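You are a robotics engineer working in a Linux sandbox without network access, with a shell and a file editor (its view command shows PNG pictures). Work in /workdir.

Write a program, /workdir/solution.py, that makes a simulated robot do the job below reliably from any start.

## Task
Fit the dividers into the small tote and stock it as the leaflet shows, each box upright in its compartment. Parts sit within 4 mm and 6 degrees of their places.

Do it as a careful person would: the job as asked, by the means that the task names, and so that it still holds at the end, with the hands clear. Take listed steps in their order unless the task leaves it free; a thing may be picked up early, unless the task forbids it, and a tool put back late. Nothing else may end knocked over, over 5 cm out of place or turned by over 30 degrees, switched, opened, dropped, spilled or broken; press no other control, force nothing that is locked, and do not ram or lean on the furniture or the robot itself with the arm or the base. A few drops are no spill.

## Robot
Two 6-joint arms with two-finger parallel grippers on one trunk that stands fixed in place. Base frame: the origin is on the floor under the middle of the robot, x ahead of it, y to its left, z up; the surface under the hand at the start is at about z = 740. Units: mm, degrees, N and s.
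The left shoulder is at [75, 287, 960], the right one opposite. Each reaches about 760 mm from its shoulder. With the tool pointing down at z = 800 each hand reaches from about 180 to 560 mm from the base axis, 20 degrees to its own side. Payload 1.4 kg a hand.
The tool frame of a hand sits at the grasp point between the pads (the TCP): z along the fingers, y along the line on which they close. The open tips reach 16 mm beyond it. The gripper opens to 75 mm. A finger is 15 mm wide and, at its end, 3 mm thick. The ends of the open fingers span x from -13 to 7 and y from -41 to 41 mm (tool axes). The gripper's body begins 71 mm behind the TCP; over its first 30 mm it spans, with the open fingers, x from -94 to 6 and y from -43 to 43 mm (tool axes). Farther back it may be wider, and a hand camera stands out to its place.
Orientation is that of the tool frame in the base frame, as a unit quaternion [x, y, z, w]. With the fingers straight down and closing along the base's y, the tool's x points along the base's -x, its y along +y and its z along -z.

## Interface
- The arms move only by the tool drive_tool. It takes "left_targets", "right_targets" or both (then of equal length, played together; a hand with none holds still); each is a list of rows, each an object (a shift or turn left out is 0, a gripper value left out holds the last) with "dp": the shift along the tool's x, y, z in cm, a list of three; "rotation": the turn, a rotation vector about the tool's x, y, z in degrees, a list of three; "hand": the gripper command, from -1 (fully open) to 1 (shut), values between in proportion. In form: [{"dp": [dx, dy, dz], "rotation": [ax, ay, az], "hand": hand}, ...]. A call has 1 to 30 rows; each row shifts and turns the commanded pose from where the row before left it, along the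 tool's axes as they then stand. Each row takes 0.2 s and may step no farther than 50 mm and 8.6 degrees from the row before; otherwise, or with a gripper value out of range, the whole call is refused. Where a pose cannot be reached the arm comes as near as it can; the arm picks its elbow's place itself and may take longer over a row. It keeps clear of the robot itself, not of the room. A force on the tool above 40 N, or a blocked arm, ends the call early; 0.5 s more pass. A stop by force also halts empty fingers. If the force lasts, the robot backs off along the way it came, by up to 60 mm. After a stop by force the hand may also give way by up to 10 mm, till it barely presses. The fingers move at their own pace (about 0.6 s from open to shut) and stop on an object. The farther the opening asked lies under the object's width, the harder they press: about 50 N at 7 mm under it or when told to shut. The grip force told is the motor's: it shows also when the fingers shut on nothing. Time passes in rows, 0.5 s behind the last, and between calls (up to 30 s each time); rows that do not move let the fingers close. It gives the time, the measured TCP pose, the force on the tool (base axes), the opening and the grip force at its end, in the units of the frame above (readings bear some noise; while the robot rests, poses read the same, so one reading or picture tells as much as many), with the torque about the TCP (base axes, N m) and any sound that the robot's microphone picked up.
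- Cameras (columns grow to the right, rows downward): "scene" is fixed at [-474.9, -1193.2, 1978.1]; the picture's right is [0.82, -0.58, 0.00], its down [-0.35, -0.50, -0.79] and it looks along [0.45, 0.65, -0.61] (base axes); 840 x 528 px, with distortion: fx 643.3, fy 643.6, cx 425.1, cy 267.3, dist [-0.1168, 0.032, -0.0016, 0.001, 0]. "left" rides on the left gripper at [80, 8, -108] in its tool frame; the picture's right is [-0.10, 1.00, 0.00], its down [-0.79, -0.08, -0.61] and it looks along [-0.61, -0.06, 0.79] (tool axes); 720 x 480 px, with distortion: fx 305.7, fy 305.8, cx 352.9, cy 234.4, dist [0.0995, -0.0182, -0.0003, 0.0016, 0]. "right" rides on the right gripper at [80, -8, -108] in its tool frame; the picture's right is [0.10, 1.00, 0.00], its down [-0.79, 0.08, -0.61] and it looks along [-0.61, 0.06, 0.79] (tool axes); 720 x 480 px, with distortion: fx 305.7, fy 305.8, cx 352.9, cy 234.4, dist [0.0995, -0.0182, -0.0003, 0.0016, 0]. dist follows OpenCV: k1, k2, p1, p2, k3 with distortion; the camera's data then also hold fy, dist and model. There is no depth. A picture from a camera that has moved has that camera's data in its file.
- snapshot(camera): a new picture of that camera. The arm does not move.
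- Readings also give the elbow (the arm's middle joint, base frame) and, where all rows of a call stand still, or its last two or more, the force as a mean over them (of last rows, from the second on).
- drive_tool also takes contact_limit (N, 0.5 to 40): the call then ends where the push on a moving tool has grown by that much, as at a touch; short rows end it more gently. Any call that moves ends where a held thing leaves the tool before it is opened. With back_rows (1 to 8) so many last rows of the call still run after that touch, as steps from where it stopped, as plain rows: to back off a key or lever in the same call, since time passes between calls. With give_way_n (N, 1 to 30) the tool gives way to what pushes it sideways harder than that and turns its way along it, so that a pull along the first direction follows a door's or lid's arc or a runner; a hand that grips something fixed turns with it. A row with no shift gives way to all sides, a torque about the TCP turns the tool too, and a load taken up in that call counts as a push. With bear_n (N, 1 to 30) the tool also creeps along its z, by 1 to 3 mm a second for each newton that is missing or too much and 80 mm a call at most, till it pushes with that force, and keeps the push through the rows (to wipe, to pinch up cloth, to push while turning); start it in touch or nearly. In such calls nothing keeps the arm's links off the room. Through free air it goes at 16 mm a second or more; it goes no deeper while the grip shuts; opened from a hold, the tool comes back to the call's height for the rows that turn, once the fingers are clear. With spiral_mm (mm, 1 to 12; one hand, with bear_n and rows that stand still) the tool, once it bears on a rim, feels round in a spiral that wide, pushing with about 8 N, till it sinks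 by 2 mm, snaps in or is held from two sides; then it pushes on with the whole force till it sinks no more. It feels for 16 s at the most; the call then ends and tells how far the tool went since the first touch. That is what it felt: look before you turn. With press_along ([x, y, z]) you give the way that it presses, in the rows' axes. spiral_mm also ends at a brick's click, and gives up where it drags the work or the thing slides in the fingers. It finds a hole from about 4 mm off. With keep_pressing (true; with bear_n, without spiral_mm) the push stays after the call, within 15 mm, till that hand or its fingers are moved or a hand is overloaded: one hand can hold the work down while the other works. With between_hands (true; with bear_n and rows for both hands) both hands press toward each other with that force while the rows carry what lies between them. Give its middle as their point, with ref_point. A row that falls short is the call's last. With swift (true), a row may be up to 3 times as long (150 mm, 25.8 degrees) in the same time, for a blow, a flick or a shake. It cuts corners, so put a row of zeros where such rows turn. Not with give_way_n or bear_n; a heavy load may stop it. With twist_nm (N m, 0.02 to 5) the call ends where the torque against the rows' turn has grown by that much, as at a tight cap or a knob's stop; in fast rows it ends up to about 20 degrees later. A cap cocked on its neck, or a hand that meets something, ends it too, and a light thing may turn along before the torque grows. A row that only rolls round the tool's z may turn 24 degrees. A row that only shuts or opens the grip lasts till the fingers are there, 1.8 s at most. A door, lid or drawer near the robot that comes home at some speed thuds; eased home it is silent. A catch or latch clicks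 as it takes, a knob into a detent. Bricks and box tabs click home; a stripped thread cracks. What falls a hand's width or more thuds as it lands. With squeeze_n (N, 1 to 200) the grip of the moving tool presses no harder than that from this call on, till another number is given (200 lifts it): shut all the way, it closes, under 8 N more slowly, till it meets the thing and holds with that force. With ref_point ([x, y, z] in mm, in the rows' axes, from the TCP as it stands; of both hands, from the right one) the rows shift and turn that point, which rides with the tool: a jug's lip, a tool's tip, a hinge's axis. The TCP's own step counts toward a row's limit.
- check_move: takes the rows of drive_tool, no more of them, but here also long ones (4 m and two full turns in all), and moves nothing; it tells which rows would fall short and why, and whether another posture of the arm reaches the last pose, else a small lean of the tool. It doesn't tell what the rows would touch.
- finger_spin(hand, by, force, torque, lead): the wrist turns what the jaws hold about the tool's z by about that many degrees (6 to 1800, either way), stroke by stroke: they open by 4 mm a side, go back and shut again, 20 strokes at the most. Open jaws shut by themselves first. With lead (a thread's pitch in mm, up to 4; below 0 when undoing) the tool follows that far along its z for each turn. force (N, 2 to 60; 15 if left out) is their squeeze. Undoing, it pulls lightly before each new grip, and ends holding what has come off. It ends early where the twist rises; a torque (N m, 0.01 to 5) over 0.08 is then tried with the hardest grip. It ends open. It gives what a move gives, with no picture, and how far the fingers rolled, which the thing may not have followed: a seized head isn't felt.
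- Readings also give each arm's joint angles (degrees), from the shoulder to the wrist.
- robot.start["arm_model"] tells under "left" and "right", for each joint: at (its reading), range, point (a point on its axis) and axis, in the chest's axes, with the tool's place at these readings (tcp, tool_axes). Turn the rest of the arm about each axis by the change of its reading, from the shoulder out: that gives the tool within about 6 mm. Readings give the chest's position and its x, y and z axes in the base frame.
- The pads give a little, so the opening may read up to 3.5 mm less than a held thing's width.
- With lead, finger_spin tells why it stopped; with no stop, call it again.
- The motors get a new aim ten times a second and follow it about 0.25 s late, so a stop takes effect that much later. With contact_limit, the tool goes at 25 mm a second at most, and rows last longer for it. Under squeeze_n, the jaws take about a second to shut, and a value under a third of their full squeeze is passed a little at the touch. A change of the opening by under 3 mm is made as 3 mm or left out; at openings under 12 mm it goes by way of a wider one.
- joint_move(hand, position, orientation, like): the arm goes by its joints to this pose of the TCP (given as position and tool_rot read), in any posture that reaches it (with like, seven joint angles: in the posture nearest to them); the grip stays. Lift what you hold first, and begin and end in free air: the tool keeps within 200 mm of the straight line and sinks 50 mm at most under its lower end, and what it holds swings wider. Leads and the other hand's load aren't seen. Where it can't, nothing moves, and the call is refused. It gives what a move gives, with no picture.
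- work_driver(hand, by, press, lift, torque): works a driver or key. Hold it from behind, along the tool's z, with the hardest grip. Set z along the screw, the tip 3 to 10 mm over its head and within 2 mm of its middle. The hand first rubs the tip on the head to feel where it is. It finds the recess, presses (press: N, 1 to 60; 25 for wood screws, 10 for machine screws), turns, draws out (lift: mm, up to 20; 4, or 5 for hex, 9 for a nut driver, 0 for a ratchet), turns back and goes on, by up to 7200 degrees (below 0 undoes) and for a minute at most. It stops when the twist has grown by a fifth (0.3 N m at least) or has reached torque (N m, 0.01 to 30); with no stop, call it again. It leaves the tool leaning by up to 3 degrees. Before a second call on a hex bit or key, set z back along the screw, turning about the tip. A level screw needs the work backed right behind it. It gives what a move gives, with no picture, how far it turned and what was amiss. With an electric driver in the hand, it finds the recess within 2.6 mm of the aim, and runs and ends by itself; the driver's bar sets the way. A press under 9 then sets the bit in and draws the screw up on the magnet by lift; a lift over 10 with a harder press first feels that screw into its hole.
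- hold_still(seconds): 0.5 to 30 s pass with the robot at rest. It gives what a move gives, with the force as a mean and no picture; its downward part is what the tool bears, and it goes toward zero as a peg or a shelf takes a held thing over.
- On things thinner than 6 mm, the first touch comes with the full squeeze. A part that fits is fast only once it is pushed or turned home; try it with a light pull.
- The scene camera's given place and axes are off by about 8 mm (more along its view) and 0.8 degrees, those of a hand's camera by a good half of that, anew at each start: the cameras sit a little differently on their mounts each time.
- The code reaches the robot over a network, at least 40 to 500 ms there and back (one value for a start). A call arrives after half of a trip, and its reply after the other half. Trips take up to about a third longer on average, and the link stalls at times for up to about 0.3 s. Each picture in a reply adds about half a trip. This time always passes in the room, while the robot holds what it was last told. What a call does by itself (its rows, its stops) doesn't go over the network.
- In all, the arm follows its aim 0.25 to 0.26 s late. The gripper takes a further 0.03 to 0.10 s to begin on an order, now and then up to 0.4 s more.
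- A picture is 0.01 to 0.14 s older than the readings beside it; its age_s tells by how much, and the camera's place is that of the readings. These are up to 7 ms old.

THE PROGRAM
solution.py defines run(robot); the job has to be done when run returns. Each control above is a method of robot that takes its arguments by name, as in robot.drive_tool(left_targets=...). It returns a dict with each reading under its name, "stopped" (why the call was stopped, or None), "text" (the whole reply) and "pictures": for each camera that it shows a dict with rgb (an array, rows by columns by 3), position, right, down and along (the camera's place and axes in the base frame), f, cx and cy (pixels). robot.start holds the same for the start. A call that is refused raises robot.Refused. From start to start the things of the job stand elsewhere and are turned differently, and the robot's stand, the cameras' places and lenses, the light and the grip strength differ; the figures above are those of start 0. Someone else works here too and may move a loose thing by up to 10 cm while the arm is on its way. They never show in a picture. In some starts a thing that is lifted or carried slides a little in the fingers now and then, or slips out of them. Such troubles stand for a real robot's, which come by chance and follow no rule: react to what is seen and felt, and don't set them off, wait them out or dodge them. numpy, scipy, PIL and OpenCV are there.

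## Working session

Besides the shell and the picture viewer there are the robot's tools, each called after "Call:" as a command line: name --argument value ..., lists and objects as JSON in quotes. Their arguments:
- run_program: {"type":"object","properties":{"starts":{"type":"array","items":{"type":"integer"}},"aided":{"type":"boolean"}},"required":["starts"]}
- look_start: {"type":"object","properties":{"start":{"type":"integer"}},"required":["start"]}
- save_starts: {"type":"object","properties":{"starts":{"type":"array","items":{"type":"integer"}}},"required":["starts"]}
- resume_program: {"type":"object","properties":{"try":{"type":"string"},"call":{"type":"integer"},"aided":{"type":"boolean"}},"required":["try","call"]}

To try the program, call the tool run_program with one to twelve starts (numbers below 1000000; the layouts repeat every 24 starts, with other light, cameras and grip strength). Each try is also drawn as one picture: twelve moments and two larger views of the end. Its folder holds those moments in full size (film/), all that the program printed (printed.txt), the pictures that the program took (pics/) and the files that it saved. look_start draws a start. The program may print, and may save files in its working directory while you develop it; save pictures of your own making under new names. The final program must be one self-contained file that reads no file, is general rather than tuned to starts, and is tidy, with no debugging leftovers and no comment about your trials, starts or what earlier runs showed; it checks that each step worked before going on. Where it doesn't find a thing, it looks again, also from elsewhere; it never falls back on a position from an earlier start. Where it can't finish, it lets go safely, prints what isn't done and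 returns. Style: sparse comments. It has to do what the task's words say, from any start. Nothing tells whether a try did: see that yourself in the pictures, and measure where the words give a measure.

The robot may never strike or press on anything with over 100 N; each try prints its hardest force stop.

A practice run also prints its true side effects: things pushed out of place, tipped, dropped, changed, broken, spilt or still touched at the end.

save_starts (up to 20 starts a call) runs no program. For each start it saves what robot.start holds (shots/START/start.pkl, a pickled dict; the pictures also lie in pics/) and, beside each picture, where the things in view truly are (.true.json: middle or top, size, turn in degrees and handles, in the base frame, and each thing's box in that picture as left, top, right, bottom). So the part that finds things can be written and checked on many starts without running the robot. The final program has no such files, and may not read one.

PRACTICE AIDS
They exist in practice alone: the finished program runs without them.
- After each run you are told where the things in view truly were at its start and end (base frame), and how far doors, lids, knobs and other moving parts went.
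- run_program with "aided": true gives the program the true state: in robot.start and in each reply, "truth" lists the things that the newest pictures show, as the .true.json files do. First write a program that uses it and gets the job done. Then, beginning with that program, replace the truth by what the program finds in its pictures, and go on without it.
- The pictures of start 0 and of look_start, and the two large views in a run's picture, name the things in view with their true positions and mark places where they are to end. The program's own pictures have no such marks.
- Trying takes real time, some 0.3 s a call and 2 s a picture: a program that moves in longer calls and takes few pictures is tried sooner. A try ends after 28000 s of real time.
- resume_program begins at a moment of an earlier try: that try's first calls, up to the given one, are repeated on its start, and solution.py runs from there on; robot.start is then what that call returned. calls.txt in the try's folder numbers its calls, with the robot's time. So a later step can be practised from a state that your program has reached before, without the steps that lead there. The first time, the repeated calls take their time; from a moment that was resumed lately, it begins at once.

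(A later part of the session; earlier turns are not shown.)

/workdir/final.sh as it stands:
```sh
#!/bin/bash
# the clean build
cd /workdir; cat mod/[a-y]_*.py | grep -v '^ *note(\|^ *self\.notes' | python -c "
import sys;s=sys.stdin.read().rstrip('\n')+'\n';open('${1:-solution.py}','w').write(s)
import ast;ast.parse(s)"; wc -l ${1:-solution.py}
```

Call:
run_program --starts '[224,232,233,234,235,236,237,238]' --aided true

```text
start 224: the program ran to its end; ended at 2812 s after 866 calls; force stops 0; side effects: none; picture: runs/035_start224/film.png
truly, at the start (base frame, mm): small tote middle [575.0, 44.0, 775.0], turned -78.0 degrees; long divider middle [340.0, 16.0, 776.0], turned -96.0 degrees; long divider middle [384.0, 11.0, 776.0], turned -96.0 degrees; short divider middle [474.0, 342.0, 776.0], turned -93.0 degrees; short divider middle [518.0, 339.0, 776.0], turned -93.0 degrees; short divider middle [562.0, 337.0, 776.0], turned -93.0 degrees; candle bulb box middle [316.0, -274.0, 788.0], turned -165.0 degrees; candle bulb box middle [652.0, 376.0, 788.0], turned 176.0 degrees; gauze box middle [480.0, -266.0, 787.0], turned -157.0 degrees; loose tea box middle [339.0, -384.0, 786.0], turned -92.0 degrees; hand cream box middle [671.0, -186.0, 784.0], turned 143.0 degrees; ear plug box middle [570.0, -274.0, 783.0], turned 140.0 degrees; loose tea box middle [362.0, 255.0, 786.0], turned -74.0 degrees; hand cream box middle [686.0, -364.0, 784.0], turned -140.0 degrees; ear plug box middle [396.0, -189.0, 783.0], turned -108.0 degrees; small battery box middle [792.0, -348.0, 782.0], turned 179.0 degrees
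truly, at the end (base frame, mm): small tote middle [576.0, 43.0, 775.0], turned -78.0 degrees; long divider middle [608.0, 50.0, 774.0], turned -78.0 degrees; long divider middle [543.0, 36.0, 774.0], turned -78.0 degrees; short divider middle [576.0, 44.0, 774.0], turned -168.0 degrees; short divider middle [591.0, -30.0, 774.0], turned -168.0 degrees; short divider middle [560.0, 116.0, 774.0], turned -168.0 degrees; candle bulb box middle [633.0, 93.0, 792.0], turned -78.0 degrees; candle bulb box middle [618.0, 165.0, 792.0], turned -168.0 degrees; gauze box middle [647.0, 22.0, 791.0], turned -81.0 degrees; loose tea box middle [663.0, -51.0, 790.0], turned -78.0 degrees; hand cream box middle [489.0, 138.0, 788.0], turned 102.0 degrees; ear plug box middle [504.0, 67.0, 787.0], turned -168.0 degrees; loose tea box middle [597.0, -65.0, 790.0], turned -168.0 degrees; hand cream box middle [551.0, 153.0, 788.0], turned -169.0 degrees; ear plug box middle [568.0, 80.0, 787.0], turned -78.0 degrees; small battery box middle [534.0, -79.0, 786.0], turned -168.0 degrees
the green box does not go down to its place
The tote is divided and stocked.
pictures 332 calls 866 sim 2811.6 real 1978

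start 232: the program ran to its end; ended at 1535 s after 603 calls; force stops 0; side effects: none; picture: runs/035_start232/film.png
truly, at the start (base frame, mm): small tote middle [451.0, 91.0, 775.0], turned -90.0 degrees; long divider middle [265.0, 79.0, 776.0], turned -87.0 degrees; long divider middle [309.0, 82.0, 776.0], turned -87.0 degrees; short divider middle [448.0, 417.0, 776.0], turned -119.0 degrees; short divider middle [486.0, 396.0, 776.0], turned -119.0 degrees; short divider middle [525.0, 374.0, 776.0], turned -119.0 degrees; candle bulb box middle [336.0, -460.0, 788.0], turned 105.0 degrees; candle bulb box middle [268.0, 299.0, 788.0], turned 92.0 degrees; gauze box middle [346.0, -384.0, 787.0], turned 84.0 degrees; loose tea box middle [321.0, -295.0, 786.0], turned 163.0 degrees; hand cream box middle [291.0, -117.0, 784.0], turned 12.0 degrees; ear plug box middle [235.0, -303.0, 783.0], turned 1.0 degrees; loose tea box middle [319.0, 440.0, 786.0], turned -163.0 degrees; hand cream box middle [521.0, -132.0, 784.0], turned -103.0 degrees; ear plug box middle [610.0, -253.0, 783.0], turned -27.0 degrees; small battery box middle [535.0, -392.0, 782.0], turned 72.0 degrees
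truly, at the end (base frame, mm): small tote middle [451.0, 90.0, 775.0], turned -90.0 degrees; long divider middle [484.0, 90.0, 774.0], turned 90.0 degrees; long divider middle [418.0, 90.0, 774.0], turned -90.0 degrees; short divider middle [451.0, 165.0, 774.0], turned 179.0 degrees; short divider middle [451.0, 16.0, 774.0], turned 180.0 degrees; short divider middle [451.0, 90.0, 774.0], turned 179.0 degrees; candle bulb box middle [517.0, 127.0, 792.0], turned 180.0 degrees; candle bulb box middle [518.0, 201.0, 792.0], turned 0.0 degrees; gauze box middle [516.0, 53.0, 791.0], turned 180.0 degrees; loose tea box middle [515.0, -21.0, 790.0], turned -180.0 degrees; hand cream box middle [452.0, 203.0, 788.0], turned 90.0 degrees; ear plug box middle [451.0, 128.0, 787.0], turned 90.0 degrees; loose tea box middle [450.0, -20.0, 790.0], turned 180.0 degrees; hand cream box middle [386.0, 203.0, 788.0], turned -90.0 degrees; ear plug box middle [385.0, 128.0, 787.0], turned 0.0 degrees; small battery box middle [386.0, 55.0, 786.0], turned 89.0 degrees
The tote is divided and stocked.
pictures 253 calls 603 sim 1535.1 real 1378

start 233: the program ran to its end; ended at 2127 s after 716 calls; force stops 0; side effects: none; picture: runs/035_start233/film.png
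truly, at the start (base frame, mm): small tote middle [492.0, 23.0, 775.0], turned 87.0 degrees; long divider middle [252.0, 46.0, 776.0], turned -86.0 degrees; long divider middle [296.0, 49.0, 776.0], turned -86.0 degrees; short divider middle [344.0, 295.0, 776.0], turned -83.0 degrees; short divider middle [388.0, 300.0, 776.0], turned -83.0 degrees; short divider middle [431.0, 305.0, 776.0], turned -83.0 degrees; candle bulb box middle [469.0, -192.0, 788.0], turned 41.0 degrees; candle bulb box middle [643.0, 375.0, 788.0], turned -122.0 degrees; gauze box middle [475.0, -433.0, 787.0], turned -180.0 degrees; loose tea box middle [335.0, -373.0, 786.0], turned 68.0 degrees; hand cream box middle [417.0, -326.0, 784.0], turned -109.0 degrees; ear plug box middle [223.0, -314.0, 783.0], turned 42.0 degrees; loose tea box middle [348.0, 464.0, 786.0], turned 123.0 degrees; hand cream box middle [604.0, -398.0, 784.0], turned 134.0 degrees; ear plug box middle [335.0, -486.0, 783.0], turned -120.0 degrees; small battery box middle [310.0, -291.0, 782.0], turned 113.0 degrees
truly, at the end (base frame, mm): small tote middle [491.0, 22.0, 775.0], turned 87.0 degrees; long divider middle [524.0, 21.0, 774.0], turned 87.0 degrees; long divider middle [458.0, 24.0, 774.0], turned -93.0 degrees; short divider middle [495.0, 96.0, 774.0], turned -2.0 degrees; short divider middle [491.0, 22.0, 774.0], turned -3.0 degrees; short divider middle [488.0, -52.0, 774.0], turned -3.0 degrees; candle bulb box middle [561.0, 130.0, 792.0], turned 87.0 degrees; candle bulb box middle [559.0, 56.0, 792.0], turned -92.0 degrees; gauze box middle [555.0, -19.0, 791.0], turned -93.0 degrees; loose tea box middle [551.0, -92.0, 790.0], turned 87.0 degrees; hand cream box middle [430.0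, 136.0, 788.0], turned 177.0 degrees; ear plug box middle [428.0, 61.0, 787.0], turned 177.0 degrees; loose tea box middle [485.0, -88.0, 790.0], turned 87.0 degrees; hand cream box middle [495.0, 133.0, 788.0], turned 177.0 degrees; ear plug box middle [493.0, 61.0, 787.0], turned -92.0 degrees; small battery box middle [419.0, -85.0, 786.0], turned 177.0 degrees
The tote is divided and stocked.
pictures 286 calls 716 sim 2126.6 real 1696

start 234: the program ran to its end; ended at 2026 s after 714 calls; force stops 0; side effects: none; picture: runs/035_start234/film.png
truly, at the start (base frame, mm): small tote middle [501.0, -1.0, 775.0], turned -92.0 degrees; long divider middle [304.0, -49.0, 776.0], turned -95.0 degrees; long divider middle [348.0, -53.0, 776.0], turned -95.0 degrees; short divider middle [496.0, 290.0, 776.0], turned -76.0 degrees; short divider middle [539.0, 300.0, 776.0], turned -76.0 degrees; short divider middle [581.0, 311.0, 776.0], turned -76.0 degrees; candle bulb box middle [722.0, -444.0, 788.0], turned 14.0 degrees; candle bulb box middle [318.0, 271.0, 788.0], turned -106.0 degrees; gauze box middle [302.0, -291.0, 787.0], turned -65.0 degrees; loose tea box middle [287.0, -375.0, 786.0], turned -69.0 degrees; hand cream box middle [379.0, -461.0, 784.0], turned 75.0 degrees; ear plug box middle [654.0, -289.0, 783.0], turned 7.0 degrees; loose tea box middle [411.0, 364.0, 786.0], turned -115.0 degrees; hand cream box middle [547.0, -302.0, 784.0], turned -137.0 degrees; ear plug box middle [479.0, -502.0, 783.0], turned -116.0 degrees; small battery box middle [401.0, -338.0, 782.0], turned 56.0 degrees
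truly, at the end (base frame, mm): small tote middle [501.0, 0.0, 775.0], turned -92.0 degrees; long divider middle [534.0, -2.0, 774.0], turned -92.0 degrees; long divider middle [469.0, 0.0, 774.0], turned -92.0 degrees; short divider middle [501.0, -1.0, 774.0], turned -2.0 degrees; short divider middle [504.0, 73.0, 774.0], turned -2.0 degrees; short divider middle [499.0, -75.0, 774.0], turned -2.0 degrees; candle bulb box middle [571.0, 107.0, 792.0], turned -2.0 degrees; candle bulb box middle [569.0, 34.0, 792.0], turned 178.0 degrees; gauze box middle [565.0, -39.0, 791.0], turned -2.0 degrees; loose tea box middle [561.0, -114.0, 790.0], turned -92.0 degrees; hand cream box middle [505.0, 109.0, 788.0], turned 88.0 degrees; ear plug box middle [503.0, 37.0, 787.0], turned -2.0 degrees; loose tea box middle [497.0, -111.0, 790.0], turned -92.0 degrees; hand cream box middle [439.0, 114.0, 788.0], turned 178.0 degrees; ear plug box middle [437.0, 39.0, 787.0], turned -92.0 degrees; small battery box middle [435.0, -36.0, 786.0], turned 88.0 degrees
the short divider is not where it was
the short divider is not where it was
The tote is divided and stocked.
pictures 280 calls 714 sim 2026.0 real 1605

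start 235: the program ran to its end; ended at 1953 s after 680 calls; force stops 0; side effects: none; picture: runs/035_start235/film.png
truly, at the start (base frame, mm): small tote middle [508.0, 55.0, 775.0], turned -87.0 degrees; long divider middle [288.0, 99.0, 776.0], turned -101.0 degrees; long divider middle [331.0, 91.0, 776.0], turned -101.0 degrees; short divider middle [492.0, 343.0, 776.0], turned -94.0 degrees; short divider middle [536.0, 340.0, 776.0], turned -94.0 degrees; short divider middle [580.0, 338.0, 776.0], turned -94.0 degrees; candle bulb box middle [548.0, -413.0, 788.0], turned -133.0 degrees; candle bulb box middle [401.0, 440.0, 788.0], turned 57.0 degrees; gauze box middle [766.0, -335.0, 787.0], turned 40.0 degrees; loose tea box middle [444.0, -492.0, 786.0], turned 18.0 degrees; hand cream box middle [291.0, -263.0, 784.0], turned -1.0 degrees; ear plug box middle [500.0, -317.0, 783.0], turned 101.0 degrees; loose tea box middle [698.0, 345.0, 786.0], turned 51.0 degrees; hand cream box middle [550.0, -233.0, 784.0], turned 39.0 degrees; ear plug box middle [340.0, -142.0, 783.0], turned 107.0 degrees; small battery box middle [289.0, -480.0, 782.0], turned -46.0 degrees
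truly, at the end (base frame, mm): small tote middle [508.0, 55.0, 775.0], turned -87.0 degrees; long divider middle [475.0, 53.0, 774.0], turned -87.0 degrees; long divider middle [541.0, 57.0, 774.0], turned -87.0 degrees; short divider middle [508.0, 54.0, 774.0], turned -177.0 degrees; short divider middle [504.0, 129.0, 774.0], turned -177.0 degrees; short divider middle [513.0, -19.0, 774.0], turned -177.0 degrees; candle bulb box middle [573.0, 95.0, 792.0], turned 3.0 degrees; candle bulb box middle [568.0, 170.0, 792.0], turned 4.0 degrees; gauze box middle [576.0, 21.0, 791.0], turned 3.0 degrees; loose tea box middle [579.0, -53.0, 790.0], turned 3.0 degrees; hand cream box middle [502.0, 167.0, 788.0], turned 93.0 degrees; ear plug box middle [440.0, 88.0, 787.0], turned 93.0 degrees; loose tea box middle [515.0, -56.0, 790.0], turned 93.0 degrees; hand cream box middle [437.0, 162.0, 788.0], turned 3.0 degrees; ear plug box middle [506.0, 92.0, 787.0], turned -177.0 degrees; small battery box middle [448.0, -60.0, 786.0], turned 3.0 degrees
The tote is divided and stocked.
pictures 277 calls 680 sim 1953.0 real 1634

start 236: the program ran to its end; ended at 1713 s after 663 calls; force stops 0; side effects: none; picture: runs/035_start236/film.png
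truly, at the start (base frame, mm): small tote middle [464.0, 103.0, 775.0], turned -88.0 degrees; long divider middle [231.0, 113.0, 776.0], turned -85.0 degrees; long divider middle [275.0, 117.0, 776.0], turned -85.0 degrees; short divider middle [381.0, 385.0, 776.0], turned -87.0 degrees; short divider middle [425.0, 387.0, 776.0], turned -87.0 degrees; short divider middle [469.0, 389.0, 776.0], turned -87.0 degrees; candle bulb box middle [634.0, -295.0, 788.0], turned -116.0 degrees; candle bulb box middle [560.0, 353.0, 788.0], turned 104.0 degrees; gauze box middle [393.0, -458.0, 787.0], turned 9.0 degrees; loose tea box middle [509.0, -115.0, 786.0], turned 47.0 degrees; hand cream box middle [365.0, -242.0, 784.0], turned 48.0 degrees; ear plug box middle [254.0, -148.0, 783.0], turned -22.0 degrees; loose tea box middle [240.0, 335.0, 786.0], turned 24.0 degrees; hand cream box middle [244.0, -303.0, 784.0], turned -57.0 degrees; ear plug box middle [522.0, -259.0, 783.0], turned -129.0 degrees; small battery box middle [443.0, -363.0, 782.0], turned -130.0 degrees
truly, at the end (base frame, mm): small tote middle [464.0, 103.0, 775.0], turned -88.0 degrees; long divider middle [431.0, 102.0, 774.0], turned -88.0 degrees; long divider middle [497.0, 104.0, 774.0], turned -88.0 degrees; short divider middle [466.0, 29.0, 774.0], turned 2.0 degrees; short divider middle [461.0, 177.0, 774.0], turned 2.0 degrees; short divider middle [464.0, 103.0, 774.0], turned 2.0 degrees; candle bulb box middle [529.0, 142.0, 792.0], turned 2.0 degrees; candle bulb box middle [526.0, 216.0, 792.0], turned 92.0 degrees; gauze box middle [531.0, 67.0, 791.0], turned 2.0 degrees; loose tea box middle [533.0, -6.0, 790.0], turned 2.0 degrees; hand cream box middle [461.0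, 214.0, 788.0], turned 92.0 degrees; ear plug box middle [464.0, 139.0, 787.0], turned 92.0 degrees; loose tea box middle [467.0, -9.0, 790.0], turned 92.0 degrees; hand cream box middle [395.0, 211.0, 788.0], turned -88.0 degrees; ear plug box middle [398.0, 137.0, 787.0], turned -88.0 degrees; small battery box middle [401.0, -11.0, 786.0], turned -178.0 degrees
the pink box is not seen at its place
The tote is divided and stocked.
pictures 278 calls 663 sim 1712.7 real 1491

start 237: the program ran to its end; ended at 1490 s after 572 calls; force stops 0; side effects: none; picture: runs/035_start237/film.png
truly, at the start (base frame, mm): small tote middle [455.0, 30.0, 775.0], turned -90.0 degrees; long divider middle [256.0, 149.0, 776.0], turned -83.0 degrees; long divider middle [300.0, 154.0, 776.0], turned -83.0 degrees; short divider middle [430.0, 355.0, 776.0], turned -65.0 degrees; short divider middle [470.0, 374.0, 776.0], turned -65.0 degrees; short divider middle [509.0, 393.0, 776.0], turned -65.0 degrees; candle bulb box middle [422.0, -476.0, 788.0], turned 4.0 degrees; candle bulb box middle [628.0, 243.0, 788.0], turned -85.0 degrees; gauze box middle [375.0, -226.0, 787.0], turned 100.0 degrees; loose tea box middle [538.0, -464.0, 786.0], turned 72.0 degrees; hand cream box middle [576.0, -209.0, 784.0], turned 127.0 degrees; ear plug box middle [577.0, -298.0, 783.0], turned 121.0 degrees; loose tea box middle [717.0, 302.0, 786.0], turned 53.0 degrees; hand cream box middle [281.0, -401.0, 784.0], turned -103.0 degrees; ear plug box middle [249.0, -312.0, 783.0], turned 151.0 degrees; small battery box middle [465.0, -301.0, 782.0], turned -128.0 degrees
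truly, at the end (base frame, mm): small tote middle [456.0, 30.0, 775.0], turned -90.0 degrees; long divider middle [422.0, 30.0, 774.0], turned -90.0 degrees; long divider middle [488.0, 30.0, 774.0], turned -90.0 degrees; short divider middle [455.0, -44.0, 774.0], turned 0.0 degrees; short divider middle [455.0, 30.0, 774.0], turned 0.0 degrees; short divider middle [455.0, 104.0, 774.0], turned 0.0 degrees; candle bulb box middle [521.0, 67.0, 792.0], turned 90.0 degrees; candle bulb box middle [521.0, 142.0, 792.0], turned -90.0 degrees; gauze box middle [520.0, -6.0, 791.0], turned 90.0 degrees; loose tea box middle [520.0, -81.0, 790.0], turned 90.0 degrees; hand cream box middle [390.0, 141.0, 788.0], turned 90.0 degrees; ear plug box middle [455.0, 66.0, 787.0], turned 90.0 degrees; loose tea box middle [457.0, -81.0, 790.0], turned 90.0 degrees; hand cream box middle [456.0, 141.0, 788.0], turned 0.0 degrees; ear plug box middle [389.0, 67.0, 787.0], turned 90.0 degrees; small battery box middle [390.0, -81.0, 786.0], turned -90.0 degrees
The tote is divided and stocked.
pictures 243 calls 572 sim 1490.1 real 1419

start 238: the program ran to its end; ended at 1616 s after 581 calls; force stops 0; side effects: none; picture: runs/035_start238/film.png
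truly, at the start (base frame, mm): small tote middle [441.0, -12.0, 775.0], turned -90.0 degrees; long divider middle [218.0, -1.0, 776.0], turned -94.0 degrees; long divider middle [262.0, -4.0, 776.0], turned -94.0 degrees; short divider middle [461.0, 321.0, 776.0], turned -107.0 degrees; short divider middle [503.0, 308.0, 776.0], turned -107.0 degrees; short divider middle [545.0, 295.0, 776.0], turned -107.0 degrees; candle bulb box middle [466.0, -257.0, 788.0], turned -86.0 degrees; candle bulb box middle [304.0, 270.0, 788.0], turned -142.0 degrees; gauze box middle [518.0, -363.0, 787.0], turned 50.0 degrees; loose tea box middle [653.0, -444.0, 786.0], turned 20.0 degrees; hand cream box middle [630.0, -255.0, 784.0], turned -41.0 degrees; ear plug box middle [391.0, -400.0, 783.0], turned -154.0 degrees; loose tea box middle [335.0, 484.0, 786.0], turned 129.0 degrees; hand cream box middle [335.0, -240.0, 784.0], turned -166.0 degrees; ear plug box middle [269.0, -315.0, 783.0], turned 5.0 degrees; small battery box middle [263.0, -414.0, 782.0], turned -147.0 degrees
truly, at the end (base frame, mm): small tote middle [441.0, -12.0, 775.0], turned -90.0 degrees; long divider middle [408.0, -13.0, 774.0], turned -90.0 degrees; long divider middle [474.0, -13.0, 774.0], turned -90.0 degrees; short divider middle [442.0, -87.0, 774.0], turned -180.0 degrees; short divider middle [441.0, -12.0, 774.0], turned -180.0 degrees; short divider middle [440.0, 62.0, 774.0], turned 0.0 degrees; candle bulb box middle [506.0, 25.0, 792.0], turned 1.0 degrees; candle bulb box middle [506.0, 99.0, 792.0], turned -90.0 degrees; gauze box middle [507.0, -48.0, 791.0], turned 0.0 degrees; loose tea box middle [506.0, -123.0, 790.0], turned 0.0 degrees; hand cream box middle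 [375.0, 99.0, 788.0], turned -90.0 degrees; ear plug box middle [441.0, 25.0, 787.0], turned -89.0 degrees; loose tea box middle [442.0, -124.0, 790.0], turned -180.0 degrees; hand cream box middle [442.0, 99.0, 788.0], turned -90.0 degrees; ear plug box middle [375.0, 23.0, 787.0], turned -90.0 degrees; small battery box middle [376.0, -124.0, 786.0], turned -180.0 degrees
the short divider is not seen at its place
the green box is not seen at its place
The tote is divided and stocked.
pictures 244 calls 581 sim 1615.6 real 1434
```

```bash
cd /workdir; cat tmp/fin.py; python tmp/fin.py $(cd runs; ls -d 035*) 2>&1 | tail -30; grep -hE "MISHAP|RETRY|BUG|STOPPED|SOUND|REFUSED" runs/035*/log.txt | cut -c1-160
```

```text
import sys,pickle,re,numpy as np
sys.path.insert(0,'/workdir/tmp')
exec(open('/workdir/tmp/lib.py').read().split('def overlay')[0])
for run in sys.argv[1:]:
    d=pickle.load(open(f'/workdir/runs/{run}/log.pkl','rb'));log=open(f'/workdir/runs/{run}/log.txt').read()
    S=[r['truth'] for n,k,r in d['calls'] if n=='snapshot' and r.get('truth')]
    est=[(m[0],np.array(m[1].split(),float)) for m in re.findall(r'FINAL (\w+) \[(.*?)\]',log)]
    out=[]
    if S:
        th={(t['name'],tuple(t['centre'])):t for s in S[-2:] for t in s}.values()
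        tote=[t for t in th if 'tote' in t['name']][0];T=pose(tote['centre'])@turn(Z,wrap(tote['yaw']-90,180))
        for kind,L in SLOTS:
            c=[t for t in th if NAMES.get(t['name'])==kind and norm(apply(inverse(T),np.array([t['centre']]))[0]-L[:3,3])<20]
            e=[v[:3]-L[:3,3] for k,v in est if k==kind and norm(v[:3]-L[:3,3])<20]
            p=(apply(inverse(T),np.array([c[0]['centre']]))[0]-L[:3,3]) if c else None
            out.append(f"{kind[:2]} "+(f"{p[0]:.0f},{p[1]:.0f}" if c else '?')+(f"({e[0][0]:.1f},{e[0][1]:.1f})" if e else '(?)'))
    print(run[-3:],*[f"{w[:3]}{log.count(w)}" for w in ("RETRY","MISHAP","CORRECT","forget","REFUSED","SOUND")],"|",*[o for o in out if "?" in o or np.hypot(*map(float,o[3:].split("(")[0].split(",")))>2.4 or np.hypot(*map(float,o[:-1].split("(")[1].split(",")))>2])
224 RET1 MIS1 COR3 for0 REF0 SOU0 | gr ?(-1.5,-0.9)
232 RET0 MIS0 COR0 for0 REF0 SOU0 | gr ?(-0.1,0.5)
233 RET0 MIS0 COR1 for0 REF0 SOU0 | gr ?(-0.9,0.1)
234 RET0 MIS2 COR1 for0 REF0 SOU0 | or 0,-2(0.1,-2.1) gr ?(-0.3,0.0)
235 RET0 MIS0 COR0 for0 REF0 SOU0 | gr ?(-0.8,0.3)
236 RET0 MIS1 COR1 for1 REF0 SOU0 | gr ?(-1.0,0.7)
237 RET0 MIS0 COR0 for0 REF0 SOU0 | gr ?(-0.1,0.0)
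238 RET0 MIS2 COR0 for2 REF0 SOU0 | gr ?(-0.6,-0.5)
[105] RETRY <run_path>.Mishap: the short divider does not go into its slots
[303] MISHAP the green box does not go down to its place 
[ 60] MISHAP the short divider is not where it was 
[ 92] MISHAP the short divider is not where it was 
[164] MISHAP the pink box is not seen at its place 
[105] MISHAP the short divider is not seen at its place 
[223] MISHAP the green box is not seen at its place 
```

```bash
cd /workdir && grep -E "MOVE|DRAG|MISHAP|RETRY|SET|CORRECT|SEATED" runs/035_start224/log.txt | cut -c1-230; grep -B45 -A3 "MISHAP" runs/035_start224/log.txt | grep -v "review\|locate" | cut -c1-170 | tail -50
```

```text
[ 11] MOVE long left 18.4 [  74.      0.     24.15   -0.   -160.     -0.  ] [338.67  17.3  776.01   0.     0.01  84.29] [606.59  54.67 773.99] False
[ 33] SEATED [ 0.13 -0.09 -0.05  0.13 -0.   -0.23]
[ 33] MOVE long left 3.76 [  -4.      0.     23.59 -170.7     0.     57.11] [382.36  13.14 776.01   0.03   0.05  84.23] [541.93  40.07 773.94] False
[ 65] SEATED [ 0.08  0.28  0.21  0.08  0.54 -0.07]
[ 65] MOVE short left 13.38 [-65.     0.    22.96   0.   136.     0.  ] [515.17 342.56 775.99   0.01  -0.01  87.53] [590.38 -26.06 774.05] False
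[ 89] SEATED [ 0.94 -0.51 -0.03  0.94 -0.54 -0.07]
[ 89] MOVE short left 4.15 [ -9.     0.    23.59   0.   143.     0.  ] [470.81 344.41 776.01   0.02  -0.02  87.61] [574.12  46.31 774.01] False
[105] RETRY <run_path>.Mishap: the short divider does not go into its slots
[126] SEATED [ 0.12  0.25 -0.19  0.13  0.04  0.41]
[126] MOVE short left 2.26 [   2.     -0.     23.99 -173.87    0.     46.59] [559.17 340.66 775.98   0.05   0.01 -92.37] [558.86 119.26 773.94] False
[152] SEATED [-0.83 -0.22 -0.14 -0.83 -0.27  0.14]
[152] MOVE pink right 27.01 [-17.    0.   39.1   0.  129.    0. ] [ 480.6  -263.94  787.01   -0.15   -0.07  -66.38] [647.11  24.36 790.99] False
[163] SET [-1.05 -0.76 -0.13  0.02 -0.22 -0.18]
[163] MOVE red right 15.6 [  0.     0.    38.1   96.85  96.85 -46.2 ] [ 341.35 -383.16  786.03   -0.04    0.09   88.11] [662.61 -48.67 790.03] False
[176] SET [-2.67  1.03 -0.35 -0.04 -0.11  0.33]
[178] CORRECT red 19.95 [-2.65  1.1  -0.33 -0.05 -0.16  0.25]
[186] SET [-0.51  0.63 -0.24 -0.03 -0.1   0.39]
[186] MOVE blue left 7.26 [ -6.     0.    40.96   0.   136.     0.  ] [ 317.24 -272.79  788.08    0.01    0.02  -74.65] [630.61  96.33 791.88] False
[196] SET [ 0.45 -0.09 -0.07 -0.01 -0.09 -0.29]
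[196] MOVE blue left 3.68 [  0.     0.    41.59   0.   143.     0.  ] [648.4  380.22 787.85   0.16  -0.06  -4.37] [614.41 169.05 791.83] False
[208] SET [ 0.3  -0.39  0.02  0.03 -0.04 -0.06]
[208] MOVE orange right 18.16 [  0.     0.    32.56 -83.03  83.03  59.22] [ 687.66 -360.81  783.97   -0.02   -0.04  -47.12] [550.61 154.58 787.86] False
[220] SET [-1.54  1.03  0.11  0.02  0.01  0.33]
[220] MOVE red right 12.16 [   0.      0.     37.04 -157.43    0.     87.27] [359.51 256.47 785.99  -0.01   0.05 -73.36] [598.45 -62.61 790.01] False
[232] SET [-1.9  -0.24 -0.13 -0.01 -0.19 -0.37]
[232] MOVE purple left 8.06 [  0.     0.    35.96 101.5  101.5  -41.01] [ 397.28 -188.13  783.06   -0.08    0.05   72.43] [566.31  82.12 786.91] False
[241] SET [ 0.28 -0.1   0.08  0.02 -0.19  0.18]
[241] MOVE purple right 20.79 [  0.     0.    37.15   0.   160.     0.  ] [ 571.08 -271.26  782.93   -0.05   -0.04  -39.23] [ 485. -320.  783.] False
[250] SET [-0.51 -0.58  0.    0.    0.    0.  ]
[250] MOVE green right 24.04 [-12.     0.    31.78   0.   115.     0.  ] [ 793.36 -344.01  781.8    -0.     -0.04   -1.64] [518.02  -4.05 785.99] False
[262] SET [-0.74  1.56  0.05 -0.01 -0.32  0.57]
[262] MOVE orange right 13.79 [  0.     0.    35.04 -92.1   92.1   51.05] [ 671.3  -182.18  783.97   -0.03   -0.04  -36.16] [485.9  140.39 787.91] False
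[274] SET [ 0.21 -1.05  0.07  0.01 -0.33 -0.14]
[276] CORRECT red 11.66 [-2.35  0.1  -0.18 -0.02 -0.26 -0.59]
[284] SET [-1.87  0.36  0.03  0.02 -0.18  0.05]
[284] MOVE purple right 7.94 [  0.     0.    36.59   0.   143.     0.  ] [ 484.35 -319.57  783.      0.      0.    -84.07] [502.14  68.3  786.93] False
[294] SET [-0.07  1.13  0.14  0.03 -0.15  0.1 ]
[296] CORRECT green 13.27 [-1.8   1.55  0.08 -0.   -0.36  0.41]
[303] MISHAP the green box does not go down to its place 
[311] SET [-1.22 -0.03  0.    0.    0.   -0.01]
[312] MOVE green right 7.66 [  0.     0.    35.99   0.   150.     0.  ] [ 379.04 -155.79  782.      0.      0.     43.32] [534.7  -76.61 786.  ] False
[321] SET [-1.11  0.19  0.25  0.02 -0.13  0.  ]
[321] MOVE green right 7.72 [  0.     0.    35.99   0.   150.     0.  ] [ 523.54 -491.45  782.     -0.1    -0.05  -25.03] [518.79  -4.03 785.95] False
[330] SET [-1.53 -0.86 -0.02 -0.01 -0.03 -0.33]
[288] hold 50.3 [  0.01   0.13  35.76   0.07 143.04  -0.06] False
[289]   see r 1.2 blu0.96 sho1.00 pur*1.00 red0.83 pin0.94 ora0.85 lon0.97 lon0.92 gre0.86 red0.89 lea1.00 ora0.80 tot0.90
[289]         lettering 600 0.98 0.98 [-0. -0.  0. -0. -0.  0.] True
[289] hold 50.3 [  0.17   0.15  35.86   0.07 143.23  -0.06] False
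[290]   see r 1.4 blu1.00 sho0.95 sho1.00 sho0.87 pur*1.00 red0.86 pin1.00 ora0.84 lon0.97 lon0.67 gre0.85 red0.87 lea1.00 ora0.78 tot0.86
[290]         lettering 600 0.99 0.99 [ 0.   0.  -0.1  0.  -0.   0. ] True
[290] steer 1.28 [ 2.37  1.09 -0.52 -0.01  0.29 -0.2 ]
[291]   see r 1.3 blu1.00 sho0.95 sho1.00 sho0.88 pur*1.00 red0.82 pin1.00 ora0.90 lon0.97 lon0.85 gre0.82 red0.87 lea1.00 ora0.83 tot0.89
[291]         lettering 600 0.99 0.99 [-0. -0.  0. -0. -0. -0.] True
[291] steer 0.83 [2.63 0.06 1.16 0.05 0.12 0.11]
[292]   see r 1.4 sho1.00 sho1.00 sho1.00 pur*1.00 red0.84 pin0.91 ora0.92 lon0.97 lon0.93 gre0.78 red0.90 lea1.00 ora0.84 tot0.90
[292]         lettering 600 0.98 0.98 [-0. -0.  0.  0.  0.  0.] True
[292] steer 0.3 [ 0.    0.24 -1.42 -0.21 -0.27  0.06]
[293]   see r 1.0 sho1.00 sho1.00 pur*1.00 red0.56 ora1.00 blu0.98 gre0.82 red0.90 lea1.00 ora0.91 pur0.96 tot0.89
[293]         lettering 267 0.98 0.98 [-0. -0. -0.  0. -0.  0.] True
[293] steer 0.84 [-0.34  0.95 -1.19 -0.34 -0.18 -0.07]
[293] down [-0.56  1.    4.65  0.26 -0.12  0.26]
[294]   see r 1.0 blu0.67 sho0.99 sho1.00 sho1.00 pur0.92 red0.85 pin0.89 ora0.87 lon0.89 lon0.94 blu0.98 gre0.77 red0.89 lea0.93 ora0.81 pur0.86 tot0.89
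[294] SET [-0.07  1.13  0.14  0.03 -0.15  0.1 ]
[295]   see r 1.6 sho0.89 sho0.75 pur0.71 red0.83 pin0.92 lon0.91 lon0.91 blu0.55 gre0.75 red0.75 lea1.00 pur0.75 tot0.82
[296]   see l 1.4 sho0.84 sho0.89 sho0.89 pur0.58 red0.76 pin0.95 lon0.94 lon0.89 gre0.72 red0.79 lea1.00 ora0.77 pur0.72 tot0.81
[296] CORRECT green 13.27 [-1.8   1.55  0.08 -0.   -0.36  0.41]
[297]   see r 0.9 blu0.94 sho1.00 sho0.98 pur0.73 red0.70 pin1.00 ora0.92 lon0.95 lon0.86 blu0.70 gre0.88 red0.78 lea1.00 ora0.81 pur0.82 tot0.89
[298]   see r 1.0 blu0.92 sho1.00 sho0.97 pur0.71 red0.73 pin0.96 ora0.91 lon0.97 lon0.92 blu0.68 gre1.00 red0.81 lea1.00 ora0.78 pur0.81 tot0.89
[299]   see r 1.0 sho0.79 sho0.92 pur0.76 red0.62 pin0.96 ora0.81 lon0.95 blu0.65 gre0.79 red0.79 lea1.00 ora0.76 pur0.83 tot0.84
[299] steer 0.32 [ 0.24 -0.36  0.81  0.07 -0.36  0.24]
[299] grip 51.9
[300]   see r 1.4 blu0.89 sho0.89 sho0.97 pur0.79 pin0.96 ora0.91 lon0.91 gre*1.00 red0.88 lea1.00 ora0.75 tot0.84
[300]         lettering 600 0.89 0.85 [ 0.1 -0.1  0.4 -0.   0.1  0. ] True
[300] steer 2.21 [ 3.28 -0.86  1.48 -0.02  0.62 -0.1 ]
[301]   see r 1.3 blu0.89 sho0.97 sho0.95 pur0.77 pin1.00 ora0.93 lon0.67 lon0.73 gre*1.00 red0.88 lea1.00 ora0.81 tot0.89
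[301]         lettering 593 0.91 0.9 [ 0.2 -0.  -0.1  0.   0.2  0. ] True
[301] steer 2.21 [ 3.01 -1.98  1.55  0.31  0.93 -0.16]
[302]   see r 1.3 blu1.00 sho0.97 sho0.94 pur0.81 pin0.98 ora0.91 lon0.96 gre*1.00 red1.00 lea1.00 ora0.71 tot0.93
[302]         lettering 588 0.91 0.9 [ 0.2 -0.2  0.3 -0.1 -0.1  0.1] True
[302] steer 1.52 [ 2.64 -0.12  1.98  0.01  0.27 -0.08]
[303]   see r 1.3 blu0.94 sho0.97 sho0.97 pur0.83 pin0.96 ora0.91 lon0.57 lon0.82 gre*1.00 red0.93 lea1.00 ora0.77 tot0.91
[303]         lettering 583 0.91 0.91 [ 0.1 -0.1  0.  -0.  -0.1  0. ] True
[303] steer 4.38 [ 5.21 -0.99  0.24  0.09  0.58 -0.21]
[303] MISHAP the green box does not go down to its place 
[304]   see r 1.4 blu0.88 sho1.00 sho0.93 pur0.73 red0.91 ora0.86 lon0.93 blu0.95 gre*1.00 red0.85 lea1.00 ora0.84 pur0.95 tot0.88
[304]         lettering 582 0.94 0.94 [ 0.1 -0.  -0.  -0.  -0.1 -0. ] True
[304] hold 51.9 [ -1.15   0.08  35.09   0.09 149.41   0.1 ] False
```

```bash
cd /workdir && ./final.sh && cp solution.py src/final_v15.py && python tmp/unused.py solution.py; awk 'length>120' solution.py | wc -l; grep -nE "note\(|notes|truth|open\(|pickle|imwrite|_tb|TEST|import " solution.py; echo ---; grep -nE "#" solution.py | grep -v "# ------" ; echo ---; grep -n "print(" solution.py; md5sum solution.py
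```

```text
2382 solution.py
unused def run
attrs never read set()
globals used once ['run']
0
7:import collections
8:import contextlib
9:import copy
10:import itertools
12:import cv2
13:import numpy as np
14:from scipy.spatial.transform import Rotation
---
95:# What the robot keeps clear of by its own readings: its plate, its column and the arms' feet.
184:        self.edges = np.array(rows)  # point, direction and the normals of the two faces
185:        self.ranges = np.tile([0, 800], (len(rows), 1))  # from how far each shows clearly
186:        self.skin, self.marks = (np.array(points, float).reshape(-1, 2, 3) for points in (skin, marks))  # with normals
196:BEVEL = (0.4, 0.4, 0.5)  # how much smaller a box looks for its rounded edges
249:    # From near, the groove in the rim is sharp and the rounded inner edge is not.
280:# The leaflet's plan in the tote's frame (x away from the robot, y to its left), in its order of steps.
699:        self.recent, self.dropped = [], {}  # views since something was last lost; where things left the fingers
811:        axes = range(2 if things[-1].rides else 3)  # upright edges in the tote lie in the dark
1070:        if tint == "white":  # so are the tote, the leaflet and the lettering
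1329:SAG = 1.4 * FRICTION * [0, 1, 1, 0, 0, 0]  # by how much shoulder and elbow may hang on their way
1720:        if self.world.over_tote(T[:3, 3]):  # an outstretched arm is unsteady
1957:        self.setbacks.append((arm, tool))  # until the hand has got there
---
2374:                print(mishap)
2378:        print("Not in place: " + ", ".join(undone) if undone else "The tote is divided and stocked.")
e383d2c4dbfdd6f0ab71490b446116c4  solution.py
```

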